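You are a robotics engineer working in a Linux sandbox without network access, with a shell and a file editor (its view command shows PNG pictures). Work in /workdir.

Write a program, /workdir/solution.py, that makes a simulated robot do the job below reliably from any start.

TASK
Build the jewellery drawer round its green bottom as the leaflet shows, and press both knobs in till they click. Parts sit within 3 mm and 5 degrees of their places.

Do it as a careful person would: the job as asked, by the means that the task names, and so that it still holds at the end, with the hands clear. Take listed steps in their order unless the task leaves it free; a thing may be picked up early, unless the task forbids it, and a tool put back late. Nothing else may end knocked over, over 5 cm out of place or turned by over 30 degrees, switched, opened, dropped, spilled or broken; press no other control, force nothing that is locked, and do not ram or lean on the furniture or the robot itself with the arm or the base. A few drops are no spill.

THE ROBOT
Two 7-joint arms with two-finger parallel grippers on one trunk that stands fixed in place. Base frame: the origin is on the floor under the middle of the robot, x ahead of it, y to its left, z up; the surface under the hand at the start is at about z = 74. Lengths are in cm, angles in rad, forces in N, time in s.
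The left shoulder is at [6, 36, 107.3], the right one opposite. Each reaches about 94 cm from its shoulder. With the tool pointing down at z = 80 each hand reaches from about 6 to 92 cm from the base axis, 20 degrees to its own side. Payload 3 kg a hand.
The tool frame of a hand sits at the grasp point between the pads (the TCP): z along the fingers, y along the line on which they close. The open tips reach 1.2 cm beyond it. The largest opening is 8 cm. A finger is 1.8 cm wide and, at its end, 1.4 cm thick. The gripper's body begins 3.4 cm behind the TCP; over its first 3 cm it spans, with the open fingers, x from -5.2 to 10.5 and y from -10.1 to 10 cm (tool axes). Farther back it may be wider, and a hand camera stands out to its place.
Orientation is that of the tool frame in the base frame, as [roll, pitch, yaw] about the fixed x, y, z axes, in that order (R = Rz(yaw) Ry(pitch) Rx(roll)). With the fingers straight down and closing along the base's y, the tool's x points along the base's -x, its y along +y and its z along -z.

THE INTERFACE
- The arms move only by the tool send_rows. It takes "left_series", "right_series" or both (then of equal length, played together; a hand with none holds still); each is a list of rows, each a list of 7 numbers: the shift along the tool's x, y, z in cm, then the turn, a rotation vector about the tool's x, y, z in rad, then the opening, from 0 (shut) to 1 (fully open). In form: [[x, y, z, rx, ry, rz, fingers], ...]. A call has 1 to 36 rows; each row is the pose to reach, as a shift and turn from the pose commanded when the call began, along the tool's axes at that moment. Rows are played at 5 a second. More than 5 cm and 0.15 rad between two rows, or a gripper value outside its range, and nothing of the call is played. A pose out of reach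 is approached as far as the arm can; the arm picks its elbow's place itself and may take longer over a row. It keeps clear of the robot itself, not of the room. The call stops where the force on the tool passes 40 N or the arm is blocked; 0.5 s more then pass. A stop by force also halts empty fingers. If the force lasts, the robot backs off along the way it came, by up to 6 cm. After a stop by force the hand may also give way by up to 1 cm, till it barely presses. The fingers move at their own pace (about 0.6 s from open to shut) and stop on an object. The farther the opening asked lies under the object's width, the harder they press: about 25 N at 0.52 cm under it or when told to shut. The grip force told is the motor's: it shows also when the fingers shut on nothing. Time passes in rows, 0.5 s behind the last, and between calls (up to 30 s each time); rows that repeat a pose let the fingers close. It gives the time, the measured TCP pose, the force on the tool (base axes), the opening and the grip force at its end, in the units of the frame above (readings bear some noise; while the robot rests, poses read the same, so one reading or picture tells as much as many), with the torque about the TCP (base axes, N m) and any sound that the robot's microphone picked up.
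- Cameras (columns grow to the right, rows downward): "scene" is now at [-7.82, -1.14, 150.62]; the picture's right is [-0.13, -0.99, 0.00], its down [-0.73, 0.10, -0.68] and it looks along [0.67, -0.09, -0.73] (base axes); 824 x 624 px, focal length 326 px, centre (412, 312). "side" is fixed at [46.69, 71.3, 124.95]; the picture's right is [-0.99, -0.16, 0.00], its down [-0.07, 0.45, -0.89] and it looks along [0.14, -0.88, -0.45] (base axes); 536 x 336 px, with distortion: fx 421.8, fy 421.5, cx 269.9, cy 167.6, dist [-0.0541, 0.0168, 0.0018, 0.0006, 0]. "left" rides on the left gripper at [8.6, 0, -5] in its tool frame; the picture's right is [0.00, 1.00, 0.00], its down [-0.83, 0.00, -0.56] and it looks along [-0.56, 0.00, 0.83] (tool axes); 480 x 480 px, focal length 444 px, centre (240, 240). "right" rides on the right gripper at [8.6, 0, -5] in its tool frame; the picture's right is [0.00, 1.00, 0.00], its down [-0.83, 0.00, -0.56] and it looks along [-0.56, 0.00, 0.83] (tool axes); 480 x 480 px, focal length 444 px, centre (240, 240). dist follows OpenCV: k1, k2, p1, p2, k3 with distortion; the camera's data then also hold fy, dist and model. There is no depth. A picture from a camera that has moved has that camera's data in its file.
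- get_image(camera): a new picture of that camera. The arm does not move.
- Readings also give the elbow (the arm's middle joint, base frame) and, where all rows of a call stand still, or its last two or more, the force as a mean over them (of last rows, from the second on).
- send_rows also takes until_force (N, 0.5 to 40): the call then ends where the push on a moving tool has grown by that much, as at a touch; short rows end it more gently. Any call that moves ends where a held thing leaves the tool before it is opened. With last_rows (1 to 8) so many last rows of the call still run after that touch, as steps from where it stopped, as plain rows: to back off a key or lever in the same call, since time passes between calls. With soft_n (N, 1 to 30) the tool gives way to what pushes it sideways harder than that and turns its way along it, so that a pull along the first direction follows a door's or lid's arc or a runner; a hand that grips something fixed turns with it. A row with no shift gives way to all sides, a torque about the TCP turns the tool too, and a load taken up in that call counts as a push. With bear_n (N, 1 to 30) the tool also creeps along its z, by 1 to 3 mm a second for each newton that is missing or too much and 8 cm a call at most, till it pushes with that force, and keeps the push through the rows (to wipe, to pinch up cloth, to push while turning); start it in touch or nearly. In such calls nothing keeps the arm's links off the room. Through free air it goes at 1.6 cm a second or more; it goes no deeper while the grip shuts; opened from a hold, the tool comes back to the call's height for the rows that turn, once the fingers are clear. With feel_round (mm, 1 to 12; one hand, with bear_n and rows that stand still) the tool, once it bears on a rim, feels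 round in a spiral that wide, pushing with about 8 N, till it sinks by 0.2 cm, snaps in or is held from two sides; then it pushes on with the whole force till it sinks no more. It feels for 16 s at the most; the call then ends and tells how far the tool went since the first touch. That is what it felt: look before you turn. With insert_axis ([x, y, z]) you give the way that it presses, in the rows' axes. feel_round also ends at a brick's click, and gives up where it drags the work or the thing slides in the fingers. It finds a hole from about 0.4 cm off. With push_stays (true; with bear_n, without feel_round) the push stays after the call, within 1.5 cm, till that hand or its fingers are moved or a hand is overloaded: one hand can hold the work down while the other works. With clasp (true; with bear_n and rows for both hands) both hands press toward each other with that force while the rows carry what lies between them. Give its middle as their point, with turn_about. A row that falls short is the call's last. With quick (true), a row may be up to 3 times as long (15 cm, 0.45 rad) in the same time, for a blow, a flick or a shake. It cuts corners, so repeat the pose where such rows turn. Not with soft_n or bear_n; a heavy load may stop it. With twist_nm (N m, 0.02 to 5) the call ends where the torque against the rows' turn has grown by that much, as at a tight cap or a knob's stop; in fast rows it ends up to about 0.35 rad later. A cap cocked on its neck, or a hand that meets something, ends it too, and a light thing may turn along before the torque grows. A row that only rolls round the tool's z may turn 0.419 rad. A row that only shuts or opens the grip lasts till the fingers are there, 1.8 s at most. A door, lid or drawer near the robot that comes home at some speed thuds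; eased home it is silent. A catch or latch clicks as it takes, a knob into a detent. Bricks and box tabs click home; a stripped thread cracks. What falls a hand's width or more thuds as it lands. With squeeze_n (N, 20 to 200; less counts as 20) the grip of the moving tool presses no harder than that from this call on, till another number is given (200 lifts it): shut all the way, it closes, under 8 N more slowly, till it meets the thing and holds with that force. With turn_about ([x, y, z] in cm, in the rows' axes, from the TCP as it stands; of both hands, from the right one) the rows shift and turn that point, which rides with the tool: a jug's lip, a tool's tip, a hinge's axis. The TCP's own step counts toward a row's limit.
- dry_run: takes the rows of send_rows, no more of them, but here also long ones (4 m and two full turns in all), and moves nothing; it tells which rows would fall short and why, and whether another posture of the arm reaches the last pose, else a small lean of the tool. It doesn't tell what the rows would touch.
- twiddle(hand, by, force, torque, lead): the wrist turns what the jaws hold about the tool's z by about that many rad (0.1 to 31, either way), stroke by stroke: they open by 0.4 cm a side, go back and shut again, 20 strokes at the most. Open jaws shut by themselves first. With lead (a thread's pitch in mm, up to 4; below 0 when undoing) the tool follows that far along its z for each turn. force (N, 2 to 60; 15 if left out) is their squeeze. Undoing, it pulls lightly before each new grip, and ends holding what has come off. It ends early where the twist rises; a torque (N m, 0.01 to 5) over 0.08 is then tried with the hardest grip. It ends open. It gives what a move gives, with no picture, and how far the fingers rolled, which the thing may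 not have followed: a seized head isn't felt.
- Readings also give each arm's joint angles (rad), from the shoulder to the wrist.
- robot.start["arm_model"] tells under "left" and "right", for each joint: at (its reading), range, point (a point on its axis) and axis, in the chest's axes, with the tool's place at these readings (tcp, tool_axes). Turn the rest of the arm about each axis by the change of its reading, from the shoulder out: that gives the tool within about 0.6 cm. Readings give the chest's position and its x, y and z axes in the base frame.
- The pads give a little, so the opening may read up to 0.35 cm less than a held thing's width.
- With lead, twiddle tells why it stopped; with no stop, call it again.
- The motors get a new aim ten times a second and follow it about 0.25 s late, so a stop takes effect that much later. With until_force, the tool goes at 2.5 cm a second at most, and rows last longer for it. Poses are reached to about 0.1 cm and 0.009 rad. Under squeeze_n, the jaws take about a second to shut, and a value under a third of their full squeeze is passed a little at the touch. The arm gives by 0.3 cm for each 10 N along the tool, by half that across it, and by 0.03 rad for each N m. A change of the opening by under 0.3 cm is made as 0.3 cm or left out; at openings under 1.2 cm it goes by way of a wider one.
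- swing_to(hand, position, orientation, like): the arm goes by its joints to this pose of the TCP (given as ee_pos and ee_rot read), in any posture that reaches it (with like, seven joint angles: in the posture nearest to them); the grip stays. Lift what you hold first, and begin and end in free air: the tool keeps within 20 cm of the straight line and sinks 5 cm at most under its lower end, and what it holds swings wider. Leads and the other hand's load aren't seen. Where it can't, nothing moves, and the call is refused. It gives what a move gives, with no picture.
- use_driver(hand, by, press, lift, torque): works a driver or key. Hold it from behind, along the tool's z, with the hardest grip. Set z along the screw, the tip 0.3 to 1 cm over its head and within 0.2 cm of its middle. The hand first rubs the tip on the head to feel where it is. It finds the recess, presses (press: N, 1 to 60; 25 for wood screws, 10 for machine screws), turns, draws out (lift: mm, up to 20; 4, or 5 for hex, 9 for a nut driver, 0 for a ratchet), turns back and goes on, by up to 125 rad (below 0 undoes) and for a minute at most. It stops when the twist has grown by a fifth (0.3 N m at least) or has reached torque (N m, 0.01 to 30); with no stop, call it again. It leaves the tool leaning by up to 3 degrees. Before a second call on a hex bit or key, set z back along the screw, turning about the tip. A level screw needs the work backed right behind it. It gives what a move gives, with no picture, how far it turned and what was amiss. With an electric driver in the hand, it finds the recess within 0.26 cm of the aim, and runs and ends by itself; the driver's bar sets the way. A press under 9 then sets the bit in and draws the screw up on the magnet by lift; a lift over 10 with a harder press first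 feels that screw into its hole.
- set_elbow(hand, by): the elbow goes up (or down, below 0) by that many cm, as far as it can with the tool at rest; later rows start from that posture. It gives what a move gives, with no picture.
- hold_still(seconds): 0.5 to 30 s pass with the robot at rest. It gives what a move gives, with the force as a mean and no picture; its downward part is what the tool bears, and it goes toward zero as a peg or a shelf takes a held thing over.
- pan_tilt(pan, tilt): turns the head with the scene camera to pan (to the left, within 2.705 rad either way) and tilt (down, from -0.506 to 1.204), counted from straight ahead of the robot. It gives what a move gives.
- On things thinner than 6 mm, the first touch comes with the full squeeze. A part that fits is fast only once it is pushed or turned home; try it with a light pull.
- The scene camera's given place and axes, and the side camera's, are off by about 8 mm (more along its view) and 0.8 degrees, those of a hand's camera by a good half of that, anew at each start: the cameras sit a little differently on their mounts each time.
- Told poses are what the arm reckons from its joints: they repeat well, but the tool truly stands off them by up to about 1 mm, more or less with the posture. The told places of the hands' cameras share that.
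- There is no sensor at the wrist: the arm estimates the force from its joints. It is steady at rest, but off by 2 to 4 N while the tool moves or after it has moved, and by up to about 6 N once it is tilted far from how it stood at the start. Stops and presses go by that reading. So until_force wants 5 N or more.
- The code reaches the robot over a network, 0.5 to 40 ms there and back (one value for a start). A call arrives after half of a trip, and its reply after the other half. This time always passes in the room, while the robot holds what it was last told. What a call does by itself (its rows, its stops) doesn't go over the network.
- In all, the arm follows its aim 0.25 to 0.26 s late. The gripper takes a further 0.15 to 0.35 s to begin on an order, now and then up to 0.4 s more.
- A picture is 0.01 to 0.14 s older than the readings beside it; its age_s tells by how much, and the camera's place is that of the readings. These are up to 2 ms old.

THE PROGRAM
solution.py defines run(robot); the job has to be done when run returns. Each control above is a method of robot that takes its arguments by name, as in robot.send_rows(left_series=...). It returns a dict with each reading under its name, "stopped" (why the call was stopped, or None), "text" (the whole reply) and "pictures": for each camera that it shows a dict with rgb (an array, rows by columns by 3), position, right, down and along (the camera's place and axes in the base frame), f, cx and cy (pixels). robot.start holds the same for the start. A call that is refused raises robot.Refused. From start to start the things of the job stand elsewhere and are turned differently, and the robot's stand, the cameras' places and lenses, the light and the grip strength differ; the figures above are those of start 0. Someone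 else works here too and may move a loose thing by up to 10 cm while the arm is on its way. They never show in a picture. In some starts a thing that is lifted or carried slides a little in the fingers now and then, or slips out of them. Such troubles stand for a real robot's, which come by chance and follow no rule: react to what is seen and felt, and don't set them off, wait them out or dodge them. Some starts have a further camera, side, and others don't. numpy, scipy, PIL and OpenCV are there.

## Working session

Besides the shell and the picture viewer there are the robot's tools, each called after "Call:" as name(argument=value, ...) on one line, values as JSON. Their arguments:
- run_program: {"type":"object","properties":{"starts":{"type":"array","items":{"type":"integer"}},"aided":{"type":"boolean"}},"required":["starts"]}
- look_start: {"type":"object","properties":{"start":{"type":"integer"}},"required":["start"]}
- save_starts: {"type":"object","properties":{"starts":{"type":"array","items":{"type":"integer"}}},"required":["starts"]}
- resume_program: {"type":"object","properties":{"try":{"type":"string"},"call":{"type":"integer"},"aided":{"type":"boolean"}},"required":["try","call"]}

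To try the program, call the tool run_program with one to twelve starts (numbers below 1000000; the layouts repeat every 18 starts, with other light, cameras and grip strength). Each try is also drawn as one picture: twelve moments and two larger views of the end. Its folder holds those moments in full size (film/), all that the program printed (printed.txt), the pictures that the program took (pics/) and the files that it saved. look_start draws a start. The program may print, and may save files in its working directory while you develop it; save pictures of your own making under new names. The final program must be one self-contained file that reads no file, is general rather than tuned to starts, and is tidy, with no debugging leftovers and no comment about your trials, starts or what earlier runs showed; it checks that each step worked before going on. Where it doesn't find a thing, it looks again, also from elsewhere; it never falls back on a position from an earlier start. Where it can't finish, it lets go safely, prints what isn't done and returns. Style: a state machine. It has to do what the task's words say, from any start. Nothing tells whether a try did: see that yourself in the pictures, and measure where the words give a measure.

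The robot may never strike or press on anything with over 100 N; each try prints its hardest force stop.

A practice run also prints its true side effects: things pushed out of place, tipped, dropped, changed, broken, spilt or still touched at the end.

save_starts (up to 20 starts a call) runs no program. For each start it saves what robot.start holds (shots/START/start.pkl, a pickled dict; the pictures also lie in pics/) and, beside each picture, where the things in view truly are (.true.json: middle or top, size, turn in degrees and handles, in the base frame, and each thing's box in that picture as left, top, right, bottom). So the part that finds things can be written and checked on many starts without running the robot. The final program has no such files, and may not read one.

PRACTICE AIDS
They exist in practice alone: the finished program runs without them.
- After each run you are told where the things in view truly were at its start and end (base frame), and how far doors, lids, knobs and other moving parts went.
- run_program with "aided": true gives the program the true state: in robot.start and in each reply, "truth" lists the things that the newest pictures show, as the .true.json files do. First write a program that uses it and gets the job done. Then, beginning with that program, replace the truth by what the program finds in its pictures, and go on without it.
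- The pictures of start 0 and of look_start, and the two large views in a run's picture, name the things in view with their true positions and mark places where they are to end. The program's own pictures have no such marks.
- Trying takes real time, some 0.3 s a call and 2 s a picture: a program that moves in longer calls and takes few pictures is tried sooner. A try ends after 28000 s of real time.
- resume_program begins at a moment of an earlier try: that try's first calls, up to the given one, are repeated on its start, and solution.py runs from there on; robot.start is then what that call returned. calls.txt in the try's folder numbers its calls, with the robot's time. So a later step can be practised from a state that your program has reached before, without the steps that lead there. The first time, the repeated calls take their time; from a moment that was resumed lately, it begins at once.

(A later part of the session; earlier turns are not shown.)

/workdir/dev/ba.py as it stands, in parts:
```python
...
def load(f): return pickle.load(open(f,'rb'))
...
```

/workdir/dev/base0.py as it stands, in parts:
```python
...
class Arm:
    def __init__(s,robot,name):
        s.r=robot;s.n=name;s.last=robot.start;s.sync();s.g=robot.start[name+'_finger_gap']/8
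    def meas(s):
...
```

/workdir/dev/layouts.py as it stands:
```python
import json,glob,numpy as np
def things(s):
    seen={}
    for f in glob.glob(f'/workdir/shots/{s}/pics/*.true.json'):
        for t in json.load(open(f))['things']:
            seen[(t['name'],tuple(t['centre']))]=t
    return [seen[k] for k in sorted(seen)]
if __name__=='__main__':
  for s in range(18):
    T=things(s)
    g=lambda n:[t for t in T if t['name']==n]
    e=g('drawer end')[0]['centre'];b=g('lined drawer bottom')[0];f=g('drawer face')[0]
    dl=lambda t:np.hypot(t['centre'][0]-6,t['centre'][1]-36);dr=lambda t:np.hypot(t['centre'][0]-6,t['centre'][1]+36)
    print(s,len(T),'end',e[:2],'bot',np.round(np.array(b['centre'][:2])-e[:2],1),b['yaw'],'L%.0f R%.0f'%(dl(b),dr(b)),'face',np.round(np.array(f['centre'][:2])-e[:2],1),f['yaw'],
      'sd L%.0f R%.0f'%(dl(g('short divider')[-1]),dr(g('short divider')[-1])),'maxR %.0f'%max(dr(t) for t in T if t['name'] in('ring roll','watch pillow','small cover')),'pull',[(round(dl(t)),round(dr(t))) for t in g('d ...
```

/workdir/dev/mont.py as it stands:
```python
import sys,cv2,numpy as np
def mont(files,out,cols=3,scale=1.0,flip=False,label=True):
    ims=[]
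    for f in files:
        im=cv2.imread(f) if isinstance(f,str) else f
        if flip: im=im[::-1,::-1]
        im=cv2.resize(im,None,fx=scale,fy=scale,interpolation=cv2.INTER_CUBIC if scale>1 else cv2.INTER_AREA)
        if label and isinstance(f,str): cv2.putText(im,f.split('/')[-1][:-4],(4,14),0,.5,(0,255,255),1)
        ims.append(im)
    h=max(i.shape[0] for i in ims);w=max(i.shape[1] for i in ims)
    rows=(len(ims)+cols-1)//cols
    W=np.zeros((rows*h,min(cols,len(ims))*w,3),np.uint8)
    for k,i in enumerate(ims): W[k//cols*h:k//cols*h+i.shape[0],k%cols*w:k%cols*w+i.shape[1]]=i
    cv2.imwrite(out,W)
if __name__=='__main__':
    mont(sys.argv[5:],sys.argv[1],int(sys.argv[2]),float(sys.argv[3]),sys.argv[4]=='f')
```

```bash
cd /workdir && sed -i "s|s.g=robot.start\[name+'_finger_gap'\]/8|s.g=min(1.,robot.start[name+'_finger_gap']/8)|" dev/base0.py && cat dev/base0.py dev/ex5.py > solution.py && python3 dev/layouts.py
```

```text
0 16 end [51.2, -12.0] bot [ 21.1 -10.3] -21.0 L88 R68 face [5.1 0.6] -96.0 sd L70 R86 maxR 88 pull [(57, 52), (54, 59)] {74.3, 74.0} {0}
1 16 end [46.2, 8.0] bot [20.3 -2.6] -92.0 L68 R73 face [10.6 -3.2] -91.0 sd L62 R97 maxR 70 pull [(38, 85), (60, 80)] {74.3, 74.0} {0}
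2 16 end [56.2, -2.0] bot [20.3  0.3] -92.0 L80 R78 face [4.7 2.2] -87.0 sd L73 R97 maxR 80 pull [(69, 52), (55, 70)] {74.3, 74.0} {0}
3 16 end [46.2, -7.0] bot [22.4  2.6] -86.0 L75 R70 face [6.3 1.6] -88.0 sd L64 R86 maxR 66 pull [(51, 65), (49, 69)] {74.3, 74.0} {0}
4 16 end [41.2, 3.0] bot [21.9  2. ] 91.0 L65 R70 face [ 4.9 10.1] -91.0 sd L57 R90 maxR 71 pull [(60, 57), (48, 82)] {74.3, 74.0} {0}
5 16 end [41.2, 3.0] bot [21.6 -2. ] -93.0 L67 R68 face [5.5 3. ] -84.0 sd L57 R90 maxR 67 pull [(41, 71), (65, 80)] {74.3, 74.0} {0}
6 16 end [51.2, -7.0] bot [15.7 -1.2] -80.0 L75 R67 face [4.8 4.9] -93.0 sd L69 R90 maxR 83 pull [(49, 62), (81, 84)] {74.3, 74.0} {0}
7 16 end [41.2, -12.0] bot [23.5  1.3] -84.0 L75 R64 face [6.4 0. ] -90.0 sd L60 R79 maxR 78 pull [(58, 83), (72, 91)] {74.3, 74.0} {0}
8 16 end [51.2, -2.0] bot [20.8  0.8] -114.0 L76 R75 face [ 8.1 -1.3] -90.0 sd L68 R93 maxR 81 pull [(50, 65), (56, 72)] {74.3, 74.0} {0}
9 16 end [36.2, -12.0] bot [18.8 -0.6] -97.0 L69 R54 face [6.4 3.6] -87.0 sd L55 R75 maxR 67 pull [(40, 56), (48, 75)] {74.3, 74.0} {0}
10 16 end [46.2, 3.0] bot [25.4  3.4] 89.0 L72 R78 face [ 4.3 -4.4] -94.0 sd L62 R93 maxR 82 pull [(39, 78), (44, 72)] {74.3, 74.0} {0}
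11 16 end [46.2, -2.0] bot [21.7 -0.1] -95.0 L73 R71 face [7.6 0. ] 100.0 sd L63 R89 maxR 73 pull [(42, 70), (44, 80)] {74.3, 74.0} {0}
12 16 end [46.2, 3.0] bot [22.9  3.1] -89.0 L70 R76 face [ 5.8 -2.6] -86.0 sd L62 R93 maxR 69 pull [(36, 77), (55, 71)] {74.3, 74.0} {0}
13 16 end [41.2, -7.0] bot [21.5 -8.2] -96.0 L76 R60 face [ 7.2 -4.7] -106.0 sd L59 R82 maxR 69 pull [(46, 62), (70, 73)] {74.3, 74.0} {0}
14 16 end [41.2, -2.0] bot [23.4 -2.6] -94.0 L71 R66 face [9.7 0.1] -93.0 sd L58 R86 maxR 77 pull [(45, 63), (41, 74)] {74.3, 74.0} {0}
15 16 end [46.2, -12.0] bot [19.6  1.9] -91.0 L76 R65 face [ 7.7 -1.3] -79.0 sd L65 R82 maxR 85 pull [(72, 41), (57, 58)] {74.3, 74.0} {0}
16 16 end [41.2, -7.0] bot [18.9 -3.1] -89.0 L71 R60 face [ 9.7 -1.9] -87.0 sd L59 R82 maxR 67 pull [(43, 60), (70, 74)] {74.3, 74.0} {0}
17 16 end [46.2, 3.0] bot [22.   1.7] 101.0 L70 R74 face [ 6.  -0.8] -94.0 sd L62 R93 maxR 76 pull [(51, 53), (41, 83)] {74.3, 74.0} {0}
```

Call:
run_program(starts=[14], aided=true)

```text
start 14: the program ran to its end; ended at 266 s after 147 calls; force stops 1, the hardest at 40 N; side effects: none; picture: runs/008_start14/film.png
truly, at the start (base frame, cm): lined drawer bottom middle [64.6, -4.6, 74.2], turned -94.0 degrees; drawer face middle [50.9, -1.9, 76.5], turned -93.0 degrees; drawer end middle [41.2, -2.0, 76.8], turned -90.0 degrees; drawer side middle [63.3, 19.5, 76.8], turned -90.0 degrees; short divider middle [63.3, 28.0, 75.6], turned -90.0 degrees; drawer side middle [63.3, 15.0, 76.8], turned -90.0 degrees; short divider middle [63.3, 23.8, 75.6], turned -90.0 degrees; long divider middle [50.8, 22.5, 75.6], turned -90.0 degrees; ring roll middle [62.9, -26.5, 75.4], turned -91.0 degrees; ring roll middle [83.0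, -31.8, 75.4], turned -73.0 degrees; ring roll middle [64.0, -33.9, 75.4], turned -176.0 degrees; watch pillow middle [43.7, -24.8, 75.8], turned -1.0 degrees; small cover middle [53.6, -19.9, 74.5], turned -96.0 degrees; drawer pull middle [45.7, 27.0, 76.1], turned -47.0 degrees; small cover middle [42.8, -35.1, 74.5], turned 70.0 degrees; drawer pull middle [45.1, 13.4, 76.1], turned 88.0 degrees
truly, at the end (base frame, cm): lined drawer bottom middle [63.8, -8.0, 74.2], turned -94.0 degrees; drawer face middle [50.9, -1.9, 76.5], turned -93.0 degrees; drawer end middle [41.2, -2.0, 76.8], turned -90.0 degrees; drawer side middle [63.3, 19.5, 76.8], turned -90.0 degrees; short divider middle [63.3, 28.0, 75.6], turned -90.0 degrees; drawer side middle [63.3, 15.0, 76.8], turned -90.0 degrees; short divider middle [63.3, 23.8, 75.6], turned -90.0 degrees; long divider middle [50.8, 22.5, 75.6], turned -90.0 degrees; ring roll middle [62.9, -26.5, 75.4], turned -91.0 degrees; ring roll middle [83.0, -31.8, 75.4], turned -73.0 degrees; ring roll middle [64.0, -33.9, 75.4], turned -176.0 degrees; watch pillow middle [43.7, -24.8, 75.8], turned -1.0 degrees; small cover middle [53.6, -19.9, 74.5], turned -96.0 degrees; drawer pull middle [45.7, 27.0, 76.1], turned -47.0 degrees; small cover middle [42.8, -35.1, 74.5], turned 70.0 degrees; drawer pull middle [45.1, 13.4, 76.1], turned 88.0 degrees
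([64.6, -4.6, 74.2], -94.0)
  int [ 0.4   0.3   0.8  -1.59  2.    0.59]
  int [ 0.4  -0.6  -0.2  -1.59  2.    0.59]
  int [-0.4   0.4   0.2  -1.59  2.    0.59]
  int [-0.6   0.4   0.   -1.59  2.    0.59]
  int [ 0.5  -0.1  -0.2   5.59 -7.    0.61]
  int [ 0.2  -0.4  -0.1  -0.41 -1.    0.59]
  int [ 0.2  -0.5   0.   -0.41 -1.    0.59]
  int [ 0.2   0.3   0.2  -0.41 -1.    0.59]
  int [ 0.3   0.1   0.9   2.   -0.41 -2.59]
  int [ 0.3  -0.2  -0.2   2.   -0.41 -2.59]
  int [ 0.4  -0.1  -0.2   2.   -0.41 -2.59]
  int [ 0.3  -0.1  -0.2   2.   -0.41 -2.59]
  int [-0.5   0.   -0.2   2.   -0.41 -2.59]
  int [ 0.4   0.1  -0.1  -7.    0.41 -2.59]
  int [-0.4   0.4   0.1  -2.   -0.41  4.41]
  int [-0.3   0.4   0.   -2.   -0.41  4.41]
  int [ 0.4  -0.8  -0.8   0.99  4.19  8.4 ]
  int [ 0.5   0.5  -0.7   1.15  3.19  0.4 ]
  int [0.4  0.2  0.1  1.15 3.19 0.4 ]
  int [ 0.3  -0.6  -0.1   0.12 -5.03 -0.59]
  int [ 0.1  -0.1   0.    0.12 -5.03 -0.59]
  int [ 0.3  -0.1  -0.1   1.15  3.19 -0.6 ]
  int [ 0.3  -0.1   0.    1.15  3.19 -0.6 ]
  int [ 0.3  -0.1   0.    1.15  3.19 -0.6 ]
plain mean [ 0.32  0.04 -0.08  0.97  1.68 -1.47] rms [0.51 0.3  0.47 2.54 3.84 3.15]
slow mean [ 0.43 -0.08  0.09  1.87  1.62 -0.44] rms [0.59 0.32 0.73 3.15 2.87 3.03]
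dither mean [ 0.37 -0.18  0.03  2.05  1.45 -0.24] rms [0.62 0.25 0.45 3.26 2.39 3.63]
dither2 mean [ 0.61 -0.17 -0.02  0.81  1.12 -1.04] rms [0.76 0.28 0.61 2.53 3.13 3.37]
hold mean [ 0.29  0.04  0.11  0.78  1.7  -1.  ] rms [0.46 0.39 0.6  2.57 3.71 5.16]
drag t 223.3 pos [61.65, -4.6, 75.73] F [4.4, -0.6, 5.2] gap 4.01 grip 0.6 []
6 [-3, 0] [-1.7  0.   0. ] -93.0
drag t 237.5 pos [63.07, -8.5, 75.71] F [0.9, 4.3, 10.1] gap 4.05 grip 1.3 []
short by 0.6168468205316351 []
12 [0, -4] [ 0.1 -2.7  0. ] -93.0
drag t 248.7 pos [63.01, -7.33, 75.73] F [1.1, -1.7, 1.0] gap 4.0 grip 0.1 ['stops so far: 1, the hardest at 40 N', 'stopped in row 4 (left hand): the force on the tool passed its limit at 40 N (the readings']
4 [0, 4] [0. 0. 0.] -93.0
drag t 262.0 pos [64.96, -9.33, 75.74] F [-2.7, 1.1, 8.7] gap 4.0 grip 0.2 ['stops so far: 1, the hardest at 40 N']
8 [2, -2] [ 0.8 -0.7  0. ] -94.0
```

View /workdir/shots/0/pics/000_scene.png

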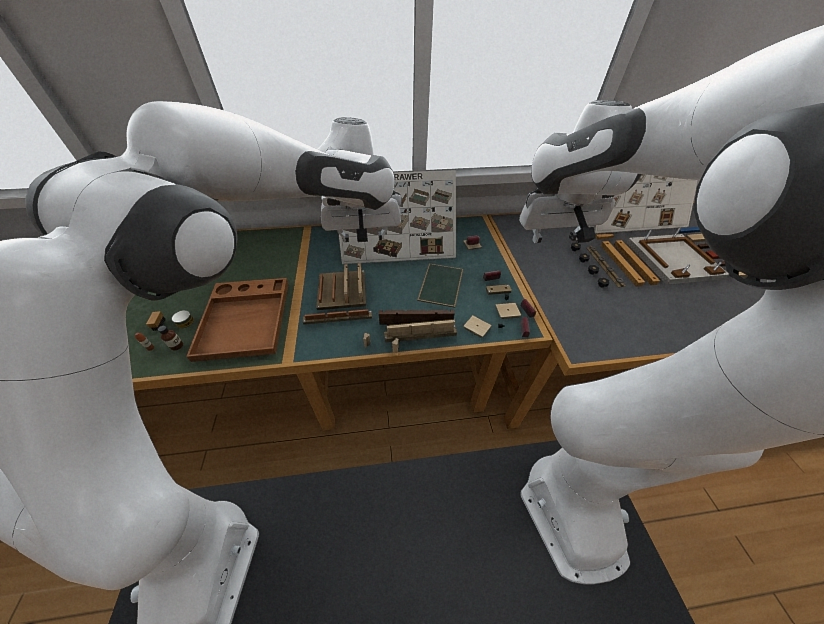

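```bash
cd /workdir && ls shots/0/pics runs/005_start3 | tr '\n' ' ' && python3 dev/mont.py tmp/m.png 4 0.8 f runs/005_start3/{roll_top,pil_top,cov_top,jig_top,knob_top,fe_top0,bot_top,side_top0,ld_top0,pull_top}.png runs/006_start3/{side_held,face_held}.png
```

```text
runs/005_start3: Lcal0.pkl Lcal0.png Lcal1.pkl Lcal1.png Lcal2.pkl Lcal2.png Lcal3.pkl Lcal3.png Lcal4.pkl Lcal4.png Lcal5.pkl Lcal5.png Lcal6.pkl Lcal6.png Lcal7.pkl Lcal7.png Lgap0.pkl Lgap0.png Lgap2.pkl Lgap2.png Lgap4.pkl Lgap4.png Rcal0.pkl Rcal0.png Rcal1.pkl Rcal1.png Rcal2.pkl Rcal2.png Rcal3.pkl Rcal3.png Rcal4.pkl Rcal4.png Rcal5.pkl Rcal5.png Rcal6.pkl Rcal6.png Rcal7.pkl Rcal7.png bot_top.pkl bot_top.png bot_top2.pkl bot_top2.png calls.txt cov_top.pkl cov_top.png face_a.pkl face_a.png face_b.pkl face_b.png face_held.pkl face_held.png face_pre.pkl face_pre.png face_under.pkl face_under.png face_under_b.pkl face_under_b.png fe_top0.pkl fe_top0.png fe_top1.pkl fe_top1.png fe_top2.pkl fe_top2.png film film.png grip_a.pkl grip_a.png grip_b.pkl grip_b.png grip_c.pkl grip_c.png jig_top.pkl jig_top.png knob_top.pkl knob_top.png ld_top0.pkl ld_top0.png ld_top1.pkl ld_top1.png pics pil_top.pkl pil_top.png printed.txt pull_top.pkl pull_top.png roll_top.pkl roll_top.png sd_top2.pkl sd_top2.png side_held.pkl side_held.png side_held2.pkl side_held2.png side_in.pkl side_in.png side_pre.pkl side_pre.png side_rear.pkl side_rear.png side_tail.pkl side_tail.png side_top0.pkl side_top0.png side_top1.pkl side_top1.png side_top2.pkl side_top2.png side_under.pkl side_under.png solution.py  shots/0/pics: 000_left.json 000_left.png 000_left.true.json 000_right.json 000_right.png 000_right.true.json 000_scene.json 000_scene.png 000_scene.true.json 000_side.json 000_side.png 000_side.true.json [ WARN:0@0.067] global loadsave.cpp:275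 findDecoder imread_('runs/006_start3/side_held.png'): can't open/read file: check file path/integrity
Traceback (most recent call last):
  File "/workdir/dev/mont.py", line 16, in <module>
    mont(sys.argv[5:],sys.argv[1],int(sys.argv[2]),float(sys.argv[3]),sys.argv[4]=='f')
    ~~~~^^^^^^^^^^^^^^^^^^^^^^^^^^^^^^^^^^^^^^^^^^^^^^^^^^^^^^^^^^^^^^^^^^^^^^^^^^^^^^^
  File "/workdir/dev/mont.py", line 6, in mont
    if flip: im=im[::-1,::-1]
                ~~^^^^^^^^^^^
TypeError: 'NoneType' object is not subscriptable
```

View /workdir/tmp/m.png

```text
The path /workdir/tmp/m.png does not exist. Please provide a valid path.
```

```bash
cd /workdir && python3 dev/mont.py tmp/m.png 4 0.8 f runs/005_start3/{roll_top,pil_top,cov_top,jig_top,knob_top,fe_top0,bot_top,side_top0,ld_top0,pull_top,side_held,face_held}.png
```

```text
(no output)
```

View /workdir/tmp/m.png

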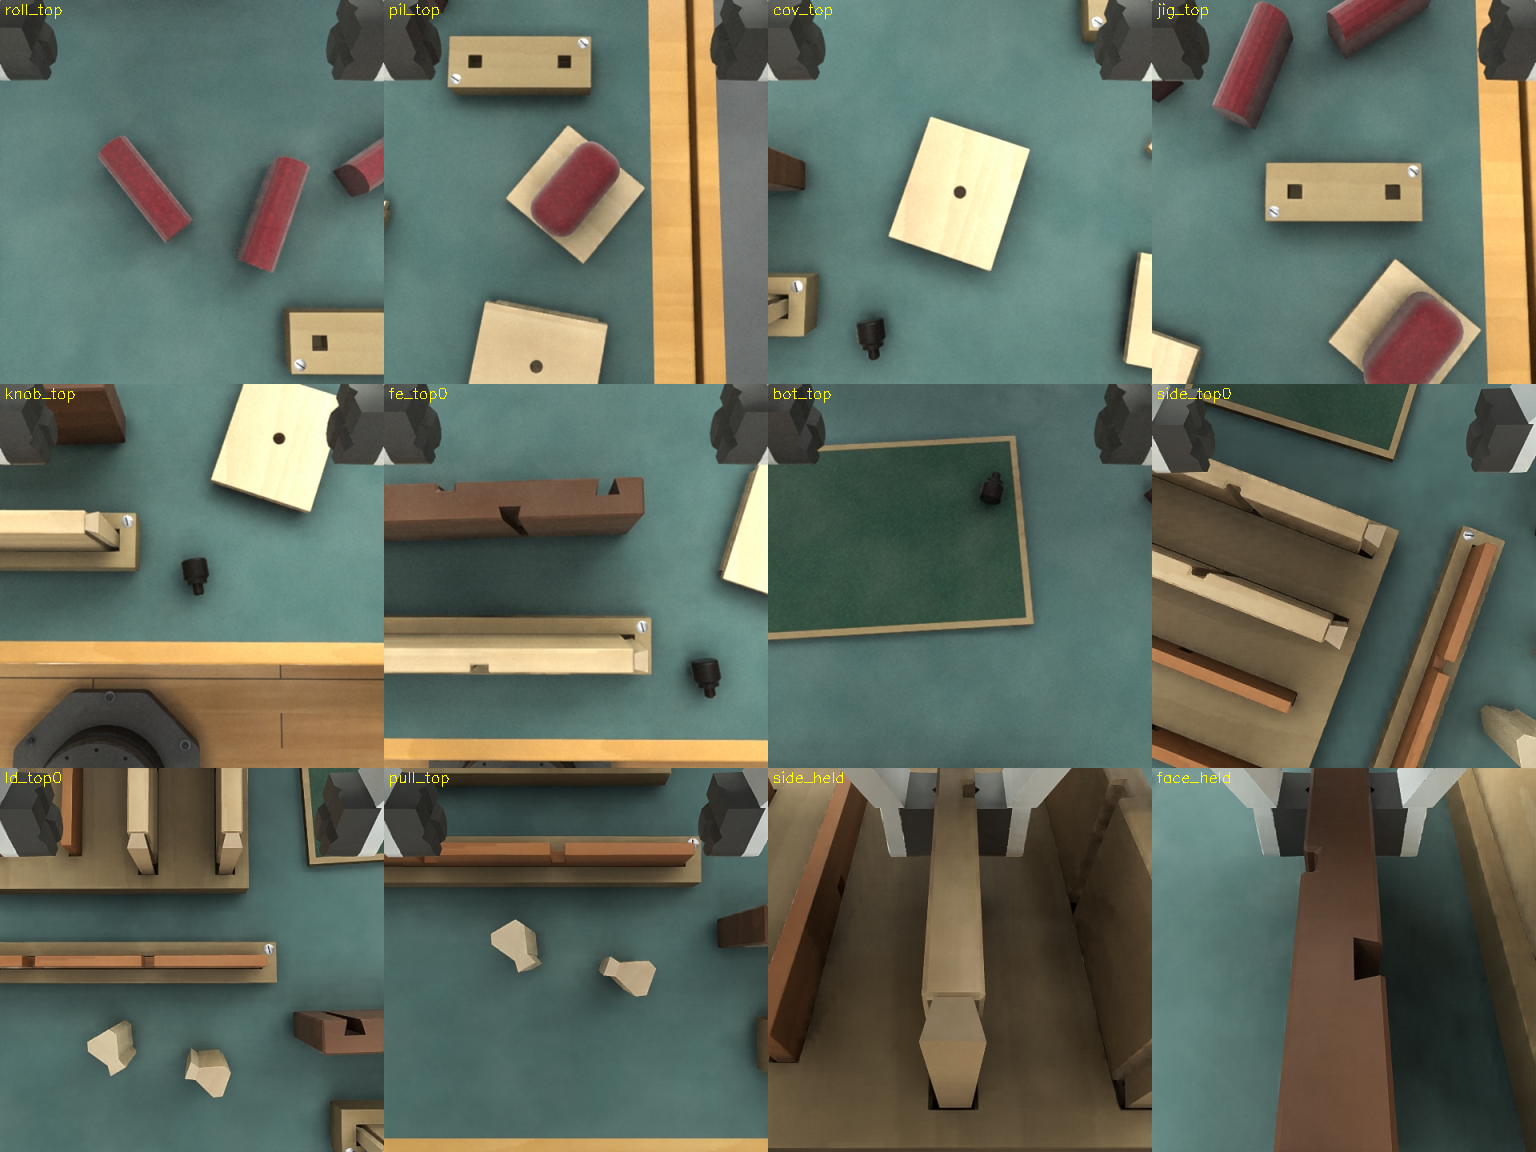

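```bash
cd /workdir
cat > dev/p0_math.py <<'E'
"""Builds the jewellery drawer round its green bottom, in the order of the leaflet.

Every part has a solid model. The hand cameras are calibrated on a first survey, the models are
found in the survey by colour and then fitted to the edges in close pictures: on the table, in
the fingers and in the drawer. A state machine fetches, fits and checks one part after another.

Lengths are in cm, angles in rad, forces in N; poses are 4 x 4 matrices.
"""
import itertools
from dataclasses import dataclass, field

import cv2
import numpy as np
from scipy import ndimage
from scipy.optimize import least_squares
from scipy.spatial import ConvexHull
from scipy.spatial.transform import Rotation

TABLE = 74.0
X, Y, Z = np.eye(3)


class Trouble(Exception):
    """A step did not work out; the text says what was seen or felt."""


# ------------------------------------------------------------------------------------------ poses

def pose_of(position=(0, 0, 0), turn=(0, 0, 0)):
    pose = np.eye(4)
    pose[:3, :3] = Rotation.from_rotvec(turn).as_matrix()
    pose[:3, 3] = position
    return pose


def shift(x=0.0, y=0.0, z=0.0):
    return pose_of((x, y, z))


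def spin(axis, angle):
    return pose_of(turn=np.multiply(axis, angle))


def inverse(pose):
    return np.linalg.inv(pose)


def carry(pose, points):
    return np.asarray(points) @ pose[:3, :3].T + pose[:3, 3]


def turn_of(pose):
    return Rotation.from_matrix(pose[:3, :3]).as_rotvec()


def yaw_of(pose):
    return np.arctan2(pose[1, 0], pose[0, 0])


def wrap(angle):
    return (angle + np.pi) % (2 * np.pi) - np.pi


def norm(vectors):
    return np.linalg.norm(vectors, axis=-1)


def unit(vectors):
    return vectors / np.maximum(norm(vectors), 1e-9)[..., None]


def apart(first, second):
    """Distance and angle between two poses."""
    step = inverse(first) @ second
    return norm(step[:3, 3]), norm(turn_of(step))


def nudged(pose, step, centre):
    """The pose after a shift (step[:3]) and a turn (step[3:]) about a centre."""
    return pose_of(centre + step[:3], step[3:]) @ pose_of(-centre) @ pose


DOWN = spin(Y, np.pi)

E
cat > dev/p3_arm.py <<'E'
# ------------------------------------------------------------------------------------------- arms

class Arm:
    """One arm with its gripper and its camera."""

    FLANGE, WRIST_OFFSET, SPAN = 20.68, 8.8, 71.9
    ROLL_RANGE = 2.65

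    def __init__(self, robot, name):
        self.robot, self.name = robot, name
        self.side = 1 if name == "left" else -1
        self.shoulder = np.array([6.0, 36.0 * self.side, 107.3])
        self.read(robot.start)
        self.aim = self.pose
        self.opening = min(self.gap, 8.0)
        self.mount = inverse(self.pose) @ told_pose(robot.start["pictures"][name])
        self.correction = np.eye(4)
        self.rest = shift(52, 50 * self.side, 106) @ DOWN

    def read(self, reply):
        self.reply = reply
        self.pose = pose_of(reply[self.name + "_ee_pos"], Rotation.from_euler(
            "xyz", reply[self.name + "_ee_rot"]).as_rotvec())
        self.gap = reply[self.name + "_finger_gap"]
        self.force = np.array(reply[self.name + "_ft_force"])
        self.joints = np.array(reply[self.name + "_joint angles"])

    def look(self):
        picture = self.robot.get_image(camera=self.name)["pictures"][self.name]
        return View(picture, self)

    def aiming(self, target, distance, yaw=0.0, slant=0.0):
        """The tool pose at which the camera looks at a point, slanting ahead from straight down."""
        camera = (pose_of(target) @ spin(Z, yaw) @ spin(Y, np.pi - slant) @ spin(Z, np.pi / 2)
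                  @ shift(z=-distance))
        return camera @ inverse(self.mount)

    def bearings(self, pose):
        """The tool's turn about the vertical, unwound to suit the wrist; its lean; the wrist's roll."""
        rotation = Rotation.from_matrix((pose @ DOWN)[:3, :3])
        _, _, z, w = rotation.as_quat()
        wrist = carry(pose, [0, 0, -self.FLANGE]) - self.shoulder
        middle = np.arctan2(wrist[1], wrist[0]) - self.side * np.pi / 4
        roll = wrap(2 * np.arctan2(z, w) - middle)
        lean = (Rotation.from_rotvec(-(middle + roll) * Z) * rotation).as_rotvec()
        return middle + roll, lean, roll

    def slack(self, pose):
        """How far within the arm's reach a pose lies; below zero it is out of reach."""
        wrist = carry(inverse(pose), self.shoulder) + [0, 0, self.FLANGE]
        stretch = np.hypot(norm(wrist[:2]) - self.WRIST_OFFSET, wrist[2])
        roll = self.bearings(pose)[2]
        return min(self.SPAN - 1.2 - stretch, stretch - 26, 20 * (self.ROLL_RANGE - abs(roll)))

    def between(self, start, goal, stride=4.0, turn=0.12):
        """Evenly spaced poses after start up to goal."""
        (yaw0, lean0, _), (yaw1, lean1, _) = self.bearings(start), self.bearings(goal)
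        if apart(start, goal)[1] < 0.3:
            yaw1 = yaw0 + wrap(yaw1 - yaw0)
        way = goal[:3, 3] - start[:3, 3]
        angle = np.hypot(yaw1 - yaw0, norm(lean1 - lean0))
        count = int(np.ceil(max(norm(way) / stride, angle / turn, 1) - 1e-6))
        return [pose_of(start[:3, 3] + t * way, (yaw0 + t * (yaw1 - yaw0)) * Z)
                @ pose_of(turn=lean0 + t * (lean1 - lean0)) @ DOWN
                for t in np.arange(1, count + 1) / count]

    def play(self, poses, **options):
        """Runs through the poses; tells whether the arm got to the last without a stop."""
        for first in range(0, len(poses), 36):
            chunk = poses[first:first + 36]
            steps = [inverse(self.aim) @ pose for pose in chunk]
            rows = [[*step[:3, 3], *turn, self.opening / 8] for step, turn in zip(steps, unwound(steps))]
            self.read(self.robot.send_rows(**{self.name + "_series": np.array(rows).tolist()}, **options))
            self.aim = chunk[-1]
            if self.reply["stopped"] or "out of reach" in self.reply["text"]:
                self.aim = self.pose
                return False
        return True

    def move(self, *goals, stride=4.0, dwell=1, **options):
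        poses, start = [], self.aim
        for goal in goals:
            poses += self.between(start, goal, stride, min(0.12, 0.05 * stride + 0.01))
            start = goal
        return self.play(poses + [start] * dwell, **options)

    def grip(self, opening, **options):
        self.opening = float(np.clip(opening, 0, 8))
        self.play([self.aim] * 5, **options)


def unwound(steps):
    """Rotation vectors of a series of poses, kept continuous past half a turn."""
    turns, last = [], np.zeros(3)
    for step in steps:
        turn = turn_of(step)
        last = min(turn, turn - 2 * np.pi * unit(turn), key=lambda option: norm(option - last))
        turns.append(last)
    return turns


def told_pose(picture):
    axes = np.array([picture["right"], picture["down"], picture["along"]]).T
    return pose_of(picture["position"], Rotation.from_matrix(axes).as_rotvec())

E
cat > dev/ex6.py <<'E'
import pickle
class View:
    def __init__(s,p,arm):
        s.d=dict(p,tool=arm.pose,gap=arm.gap,hand=arm.name,q=arm.joints,mount=arm.mount)
def survey_poses(arm):
    s=arm.side
    P=[arm.aiming((x,y*s,TABLE),39) for x,y in [(45,33),(62,33),(79,33),(79,10),(62,10),(45,10)]]
    P+=[arm.aiming((56,8*s,TABLE),41,-1.3*s,.2),arm.aiming((64,5*s,TABLE),44,-2.4*s,.5),arm.aiming((72,15*s,TABLE),44,-.6*s,.55),arm.aiming((66,28*s,TABLE),42,1.0*s,.3)]
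    return P
def run(robot):
    np.set_printoptions(precision=2,suppress=True,linewidth=150)
    L,R=Arm(robot,'left'),Arm(robot,'right')
    out=[]
    R.move(R.rest)
    for A in (L,R):
        A.move(shift(z=max(0,105-A.pose[2,3]))@A.aim)
        for p in survey_poses(A):
            ok=A.move(p,dwell=2)
            if not ok or abs(A.joints[2])>.8: print(A.name,p[:3,3],'slack %.1f'%A.slack(p),ok,A.joints)
            out.append(A.look().d)
        A.move(A.rest)
    pickle.dump(out,open('survey.pkl','wb'))
    if not DRAG(robot): return
    def bottom():
        t=[t for t in robot.get_image(camera='scene')['truth'] if 'bottom' in t['name']][0]
        return np.r_[t['centre'][:2],t['yaw']]
    A=R;b=bottom()
    print(robot.dry_run(right_series=[[0,0,5,0,0,0,1],[-60,0,5,0,0,0,1],[0,0,5,0,0,1,1]]))
    for depth,g,d in [(.3,7,[-3,0,0]),(.3,7,[0,0,-.4]),(.5,7,[0,3,-.4]),(.2,7,[0,3,-.3])]:
        T=shift(b[0],b[1],76.2)@DOWN
        A.opening=g
        A.move(shift(z=10)@T,T);A.move(shift(z=-2)@T,stride=.2,until_force=6);f0=A.force;z0=A.pose[2,3]
        T=shift(z=-depth)@A.aim
        A.move(T,stride=.2);f1=A.force
        A.move(nudged(T,np.array([d[0],d[1],0,0,0,d[2]]),T[:3,3]),stride=.4)
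        f2=A.force
        A.move(shift(z=1)@A.aim,stride=.3);A.move(shift(z=10)@A.aim,A.rest)
        n=bottom();print(depth,d,np.degrees(d[2]),'->',n-b,z0,f0,f1,f2);b=n
def DRAG(robot): return abs(robot.start['left_ee_pos'][0]-67.2)<.01
E
cat dev/p0_math.py dev/p3_arm.py dev/ex6.py > solution.py
python3 - <<'E'
import sys,pickle;sys.path.insert(0,'/workdir')
from solution import *
np.set_printoptions(precision=3,suppress=True,linewidth=150)
class Rb: pass
for s in (0,5,9):
    r=Rb();r.start=pickle.load(open(f'/workdir/shots/{s}/start.pkl','rb'))
    for n in('left','right'):
        A=Arm(r,n);print(s,n,A.pose[:3,3],A.mount[:3,3],turn_of(A.mount),r.start['pictures'][n]['f'])
        if s==0:
            for p in survey_poses(A): print('   ',p[:3,3],'%.1f'%A.slack(p),p[:3,2])
E
```

```text
0 left [67.2   2.03 99.22] [ 8.62   0.006 -5.007] [-0.468 -0.469  1.519] 444.0
    [ 49.308  32.996 104.01 ] 19.4 [-0.563  0.001 -0.827]
    [ 66.308  32.996 104.01 ] 3.3 [-0.563  0.001 -0.827]
    [ 83.308  32.996 104.01 ] -13.1 [-0.563  0.001 -0.827]
    [ 83.308   9.996 104.01 ] -16.5 [-0.563  0.001 -0.827]
    [ 66.308   9.996 104.01 ] -0.7 [-0.563  0.001 -0.827]
    [ 49.308   9.996 104.01 ] 14.5 [-0.563  0.001 -0.827]
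    [ 55.424  10.059 106.228] 13.8 [-0.103  0.373 -0.922]
    [ 73.586  13.787 106.789] 6.3 [ 0.072  0.065 -0.995]
    [ 59.926  23.255 106.098] 19.2 [-0.039  0.028 -0.999]
    [ 62.956  23.252 106.809] 14.8 [-0.159 -0.246 -0.956]
0 right [ 53.61 -44.67 104.96] [ 8.49   0.171 -5.06 ] [-0.469 -0.467  1.519] 444.0
    [ 49.173 -33.184 104.041] 19.5 [-0.562 -0.001 -0.827]
    [ 66.173 -33.184 104.041] 3.4 [-0.562 -0.001 -0.827]
    [ 83.173 -33.184 104.041] -13.0 [-0.562 -0.001 -0.827]
    [ 83.173 -10.184 104.041] -16.4 [-0.562 -0.001 -0.827]
    [ 66.173 -10.184 104.041] -0.6 [-0.562 -0.001 -0.827]
    [ 49.173 -10.184 104.041] 14.7 [-0.562 -0.001 -0.827]
    [ 55.569 -10.242 106.231] 13.8 [-0.103 -0.373 -0.922]
    [ 73.812 -13.738 106.752] 6.1 [ 0.072 -0.065 -0.995]
    [ 59.924 -23.485 106.055] 19.3 [-0.039 -0.028 -0.999]
    [ 62.723 -23.238 106.799] 14.7 [-0.159  0.246 -0.956]
5 left [ 55.16  18.3  104.78] [ 8.57  -0.038 -5.017] [-0.47  -0.466  1.519] 444.0
5 right [ 59.3  -26.99 105.33] [ 8.48   0.136 -5.1  ] [-0.469 -0.467  1.519] 444.0
9 left [61.4   4.27 98.69] [ 8.6   -0.038 -5.04 ] [-0.468 -0.467  1.521] 444.0
9 right [ 39.76 -34.34 104.96] [ 8.49   0.141 -5.08 ] [-0.468 -0.468  1.522] 444.0
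```

```bash
cd /workdir && python3 - <<'E'
s=open('dev/ex6.py').read()
s=s.replace("P=[arm.aiming((x,y*s,TABLE),39) for x,y in [(45,33),(62,33),(79,33),(79,10),(62,10),(45,10)]]","P=[arm.aiming((x,y*s,TABLE),39.5/np.cos(t)**.7,0,t) for x,y,t in [(45,33,0),(62,33,.1),(82,33,.42),(80,10,.46),(62,10,.15),(45,10,0)]]")
open('dev/ex6.py','w').write(s)
E
cat dev/p0_math.py dev/p3_arm.py dev/ex6.py > solution.py
python3 - <<'E'
import sys,pickle;sys.path.insert(0,'/workdir')
from solution import *
np.set_printoptions(precision=3,suppress=True,linewidth=150)
class Rb: pass
r=Rb();r.start=pickle.load(open(f'/workdir/shots/0/start.pkl','rb'))
A=Arm(r,'left')
for p in survey_poses(A): print('   ',p[:3,3],'%.1f'%A.slack(p),p[:3,2])
E
```

```text
    [ 49.308  32.996 104.51 ] 19.2 [-0.563  0.001 -0.827]
    [ 63.226  32.996 104.926] 8.0 [-0.477  0.001 -0.879]
    [ 72.434  32.996 105.985] 5.9 [-0.177  0.001 -0.984]
    [ 68.915   9.996 106.077] 5.4 [-0.137  0.001 -0.991]
    [ 61.653   9.996 105.121] 6.0 [-0.433  0.001 -0.901]
    [ 49.308   9.996 104.51 ] 14.3 [-0.563  0.001 -0.827]
    [ 55.424  10.059 106.228] 13.8 [-0.103  0.373 -0.922]
    [ 73.586  13.787 106.789] 6.3 [ 0.072  0.065 -0.995]
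    [ 59.926  23.255 106.098] 19.2 [-0.039  0.028 -0.999]
    [ 62.956  23.252 106.809] 14.8 [-0.159 -0.246 -0.956]
```

Call:
run_program(starts=[0], aided=true)

```text
start 0: the program ran to its end; ended at 113 s after 75 calls; force stops 0; side effects: none; picture: runs/009_start0/film.png
truly, at the start (base frame, cm): lined drawer bottom middle [72.3, -22.3, 74.2], turned -21.0 degrees; drawer face middle [56.3, -11.4, 76.5], turned -96.0 degrees; drawer end middle [51.2, -12.0, 76.8], turned -90.0 degrees; drawer side middle [73.3, 9.5, 76.8], turned -90.0 degrees; short divider middle [73.3, 18.0, 75.6], turned -90.0 degrees; drawer side middle [73.3, 5.0, 76.8], turned -90.0 degrees; short divider middle [73.3, 13.8, 75.6], turned -90.0 degrees; long divider middle [60.8, 12.5, 75.6], turned -90.0 degrees; ring roll middle [49.5, -43.6, 75.4], turned 165.0 degrees; ring roll middle [57.0, -47.5, 75.4], turned -169.0 degrees; ring roll middle [73.6, -40.5, 75.4], turned -83.0 degrees; watch pillow middle [93.5, -38.8, 75.8], turned 7.0 degrees; small cover middle [52.1, -29.5, 74.5], turned -135.0 degrees; drawer pull middle [46.8, -4.2, 76.1], turned -120.0 degrees; small cover middle [57.3, -41.0, 74.5], turned -90.0 degrees; drawer pull middle [49.6, 3.9, 76.1], turned 64.0 degrees
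truly, at the end (base frame, cm): lined drawer bottom middle [68.6, -17.9, 74.2], turned -44.0 degrees; drawer face middle [56.3, -11.4, 76.5], turned -96.0 degrees; drawer end middle [51.2, -12.0, 76.8], turned -90.0 degrees; drawer side middle [73.3, 9.5, 76.8], turned -90.0 degrees; short divider middle [73.3, 18.0, 75.6], turned -90.0 degrees; drawer side middle [73.3, 5.0, 76.8], turned -90.0 degrees; short divider middle [73.3, 13.8, 75.6], turned -90.0 degrees; long divider middle [60.8, 12.5, 75.6], turned -90.0 degrees; ring roll middle [49.5, -43.6, 75.4], turned 165.0 degrees; ring roll middle [57.0, -47.5, 75.4], turned -169.0 degrees; ring roll middle [73.6, -40.5, 75.4], turned -83.0 degrees; watch pillow middle [93.5, -38.8, 75.8], turned 7.0 degrees; small cover middle [52.1, -29.5, 74.5], turned -135.0 degrees; drawer pull middle [46.8, -4.2, 76.1], turned -120.0 degrees; small cover middle [57.3, -41.0, 74.5], turned -90.0 degrees; drawer pull middle [49.6, 3.9, 76.1], turned 64.0 degrees
, 'tilt': 0, 'foot_top_z': [74.0, 74.5]}, {'name': 'drawer face', 'centre': [56.3, -11.4, 76.5], 'size': [22.6, 1.6, 5.0], 'yaw': -96.0, 'tilt': 0, 'foot_top_z': [74.0, 79.0]}, {'name': 'drawer end', 'centre': [51.2, -12.0, 76.8], 'size': [19.6, 1.0, 5.0], 'yaw': -90.0, 'tilt': 0, 'foot_top_z': [74.3, 79.3]}, {'name': 'drawer side', 'centre': [73.3, 9.5, 76.8], 'size': [1.0, 14.6, 5.0], 'yaw': -90.0, 'tilt': 0, 'foot_top_z': [74.3, 79.3]}, {'name': 'short divider', 'centre': [73.3, 18.0, 75.6], 'size': [0.6, 12.4, 2.5], 'yaw': -90.0, 'tilt': 0, 'foot_top_z': [74.3, 76.8]}, {'name': 'drawer side', 'centre': [73.3, 5.0, 76.8], 'size': [1.0, 14.6, 5.0], 'yaw': -90.0, 'tilt': 0, 'foot_top_z': [74.3, 79.3]}, {'name': 'short divider', 'centre': [73.3, 13.8, 75.6], 'size':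 [0.6, 12.4, 2.5], 'yaw': -90.0, 'tilt': 0, 'foot_top_z': [74.3, 76.8]}, {'name': 'long divider', 'centre': [60.8, 12.5, 75.6], 'size': [19.2, 0.6, 2.5], 'yaw': -90.0, 'tilt': 0, 'foot_top_z': [74.3, 76.8]}, {'name': 'ring roll', 'centre': [49.5, -43.6, 75.4], 'size': [5.7, 1.8, 2.7], 'yaw': 165.0, 'tilt': 0, 'foot_top_z': [74.0, 76.7]}, {'name': 'ring roll', 'centre': [57.0, -47.5, 75.4], 'size': [5.7, 1.8, 2.7], 'yaw': -169.0, 'tilt': 0, 'foot_top_z': [74.0, 76.7]}, {'name': 'ring roll', 'centre': [73.6, -40.5, 75.4], 'size': [5.7, 1.8, 2.7], 'yaw': -83.0, 'tilt': 0, 'foot_top_z': [74.0, 76.7]}, {'name': 'watch pillow', 'centre': [93.5, -38.8, 75.8], 'size': [5.7, 5.5, 3.7], 'yaw': 7.0, 'tilt': 0, 'foot_top_z': [74.0, 77.6]}, {'name': 'small cover', 'centre': [52.1, -29.5, 74.5], 'size': [6.6, 5.5, 1.0], 'yaw': -135.0, 'tilt': 0, 'foot_top_z': [74.0, 75.0]}, {'name': 'drawer pull', 'centre': [46.8, -4.2, 76.1], 'size': [1.6, 2.0, 4.2], 'yaw': -120.0, 'tilt': 0, 'foot_top_z': [74.0, 78.2]}, {'name': 'small cover', 'centre': [57.3, -41.0, 74.5], 'size': [6.6, 5.5, 1.0], 'yaw': -90.0, 'tilt': 0, 'foot_top_z': [74.0, 75.0]}, {'name': 'drawer pull', 'centre': [49.6, 3.9, 76.1], 'size': [1.6, 2.0, 4.2], 'yaw': 64.0, 'tilt': 0, 'foot_top_z': [74.0, 78.2]}], 'pictures': {}}
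0.3 [-3, 0, 0] 0.0 -> [-2.9  0.   0. ] 75.75 [ 0.2  0.6 -0.3] [-2.7 -0.1  5.6] [3.8 0.6 2.9]
0.3 [0, 0, -0.4] -22.918311805232932 -> [-0.4  0.1 -1. ] 75.74 [0.7 0.8 0. ] [-2.1  0.2  6.3] [ 2.  -0.7  4.3]
0.5 [0, 3, -0.4] -22.918311805232932 -> [ -0.3   2.1 -13. ] 75.75 [ 1.2  1.4 -0.6] [-3.1  0.3  9.7] [ 1.1 -3.   7.1]
0.2 [0, 3, -0.3] -17.188733853924695 -> [-0.1  2.2 -9. ] 75.73 [-0.1  1.   0.4] [-2.2  0.5  4.7] [ 1.6 -0.5  2.3]
```

```bash
cd /workdir && python3 - <<'E'
t=open('runs/009_start0/printed.txt').read()
i=t.find("'truth'");print(t[:i][:1500])
import pickle,sys,cv2
sys.path.insert(0,'dev');from mont import mont
V=pickle.load(open('runs/009_start0/survey.pkl','rb'))
mont([v['rgb'][...,::-1].copy() for v in V],'tmp/m.png',5,.65,True)
E
head -c 600 runs/009_start0/calls.txt; ls runs/009_start0/pics | head -4; cat runs/009_start0/pics/$(ls runs/009_start0/pics | grep json | grep -v true| tail -8 | head -1)
```

```text
{'stopped': None, 'text': 'right hand would fall short: row 2, 3 (row 2: the arm is stretched; short by 28.0 cm and 0.0 rad; another posture of the arm reaches the last pose)', 'right hand would fall short': 'row 2, 3 (row 2: the arm is stretched; short by 28.0 cm and 0.0 rad; another posture of the arm reaches the last pose)', 
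1 1.3 s send_rows
2 2.4 s send_rows
3 5.1 s send_rows
4 5.1 s get_image
5 6.8 s send_rows
6 6.8 s get_image
7 8.3 s send_rows
8 8.3 s get_image
9 10.5 s send_rows
10 10.5 s get_image
11 12.0 s send_rows
12 12.0 s get_image
13 13.7 s send_rows
14 13.7 s get_image
15 16.8 s send_rows
16 16.8 s get_image
17 19.7 s send_rows
18 19.7 s get_image
19 23.8 s send_rows
20 23.9 s get_image
21 27.6 s send_rows
22 27.6 s get_image
23 30.1 s send_rows
24 31.0 s send_rows
25 32.9 s send_rows
26 32.9 s get_image
27 34.6 s send_rows
28 34.6 s get_image
29 36.1 s send_rows
30 36.1 s get_image
31 38.2 s send_ro000_left.json
000_left.png
000_right.json
000_right.png
{"position": [79.56, -19.32, 112.6], "right": [-0.6784, -0.7348, -0.0012], "down": [-0.6447, 0.5943, 0.4809], "along": [-0.3527, 0.327, -0.8768], "f": 444.0, "cx": 240.0, "cy": 240.0, "age_s": 0.049}
```

View /workdir/tmp/m.png

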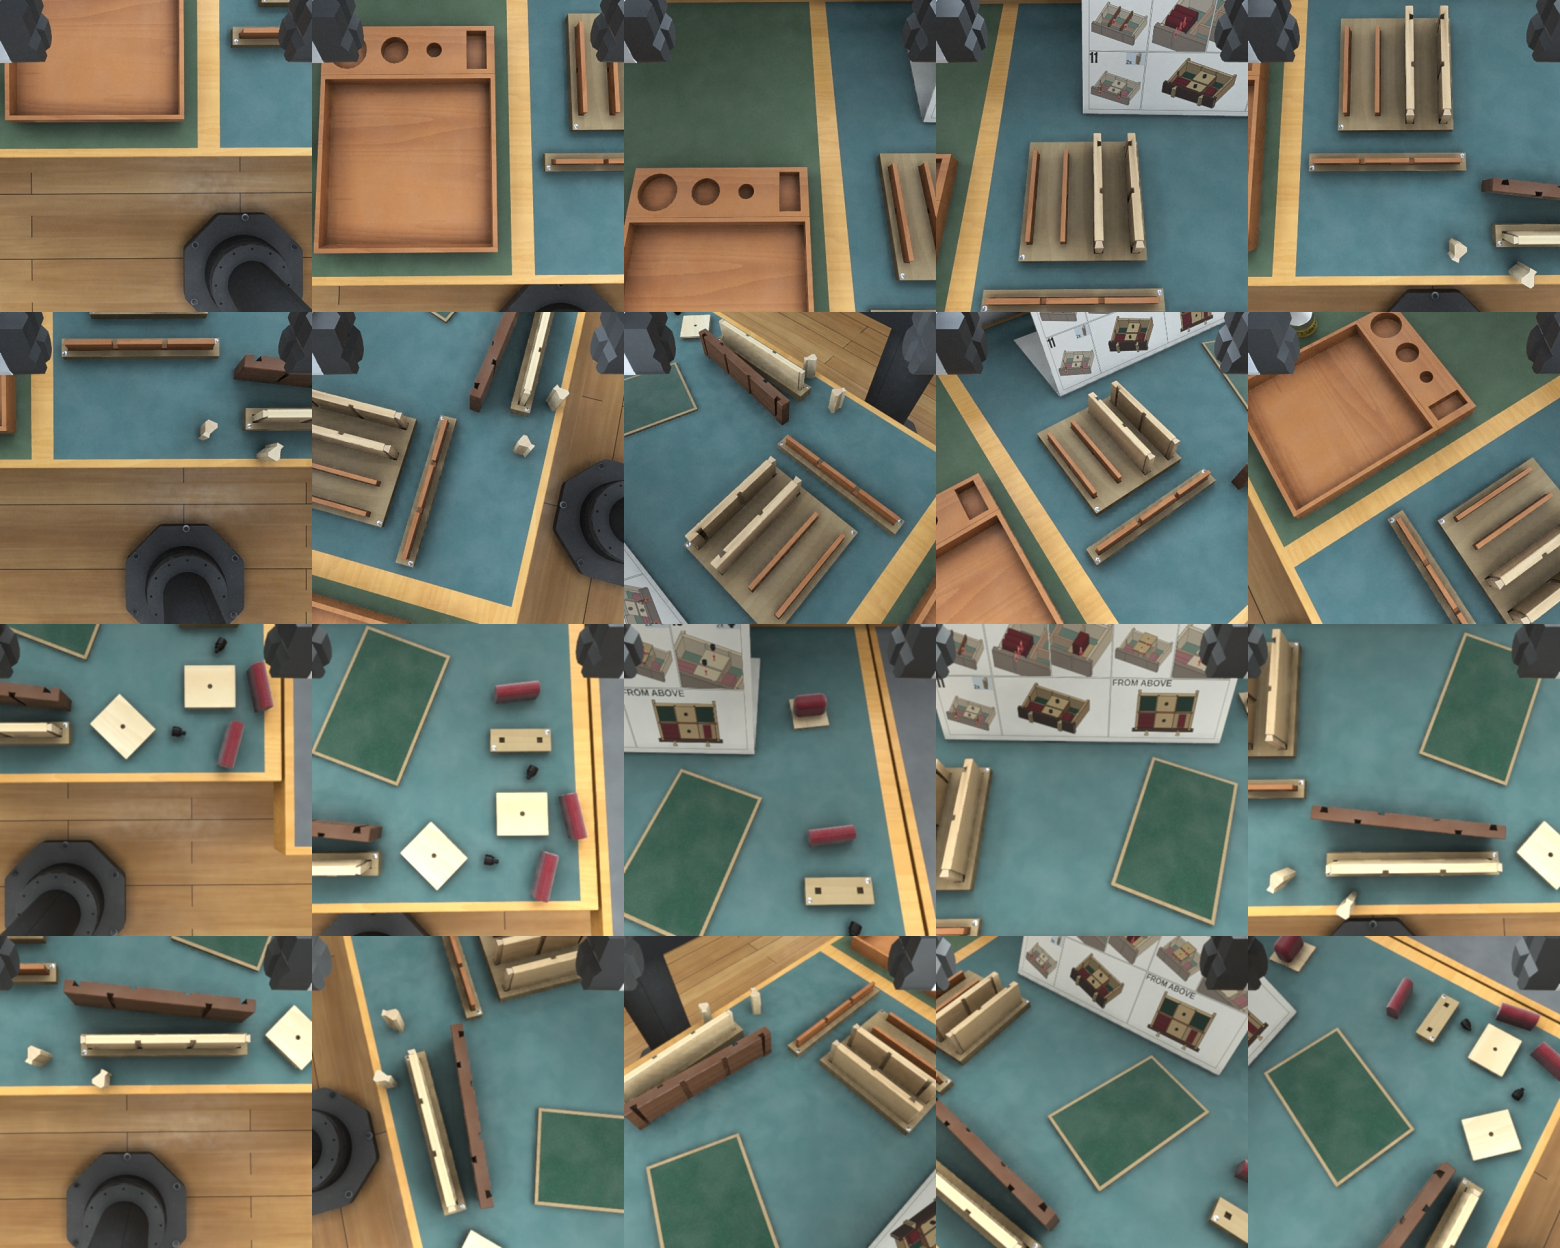

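```bash
cd /workdir
sed -i 's/^def DRAG.*/def DRAG(robot): return False/' dev/ex6.py && cat dev/p0_math.py dev/p3_arm.py dev/ex6.py > solution.py
```

```text
(no output)
```

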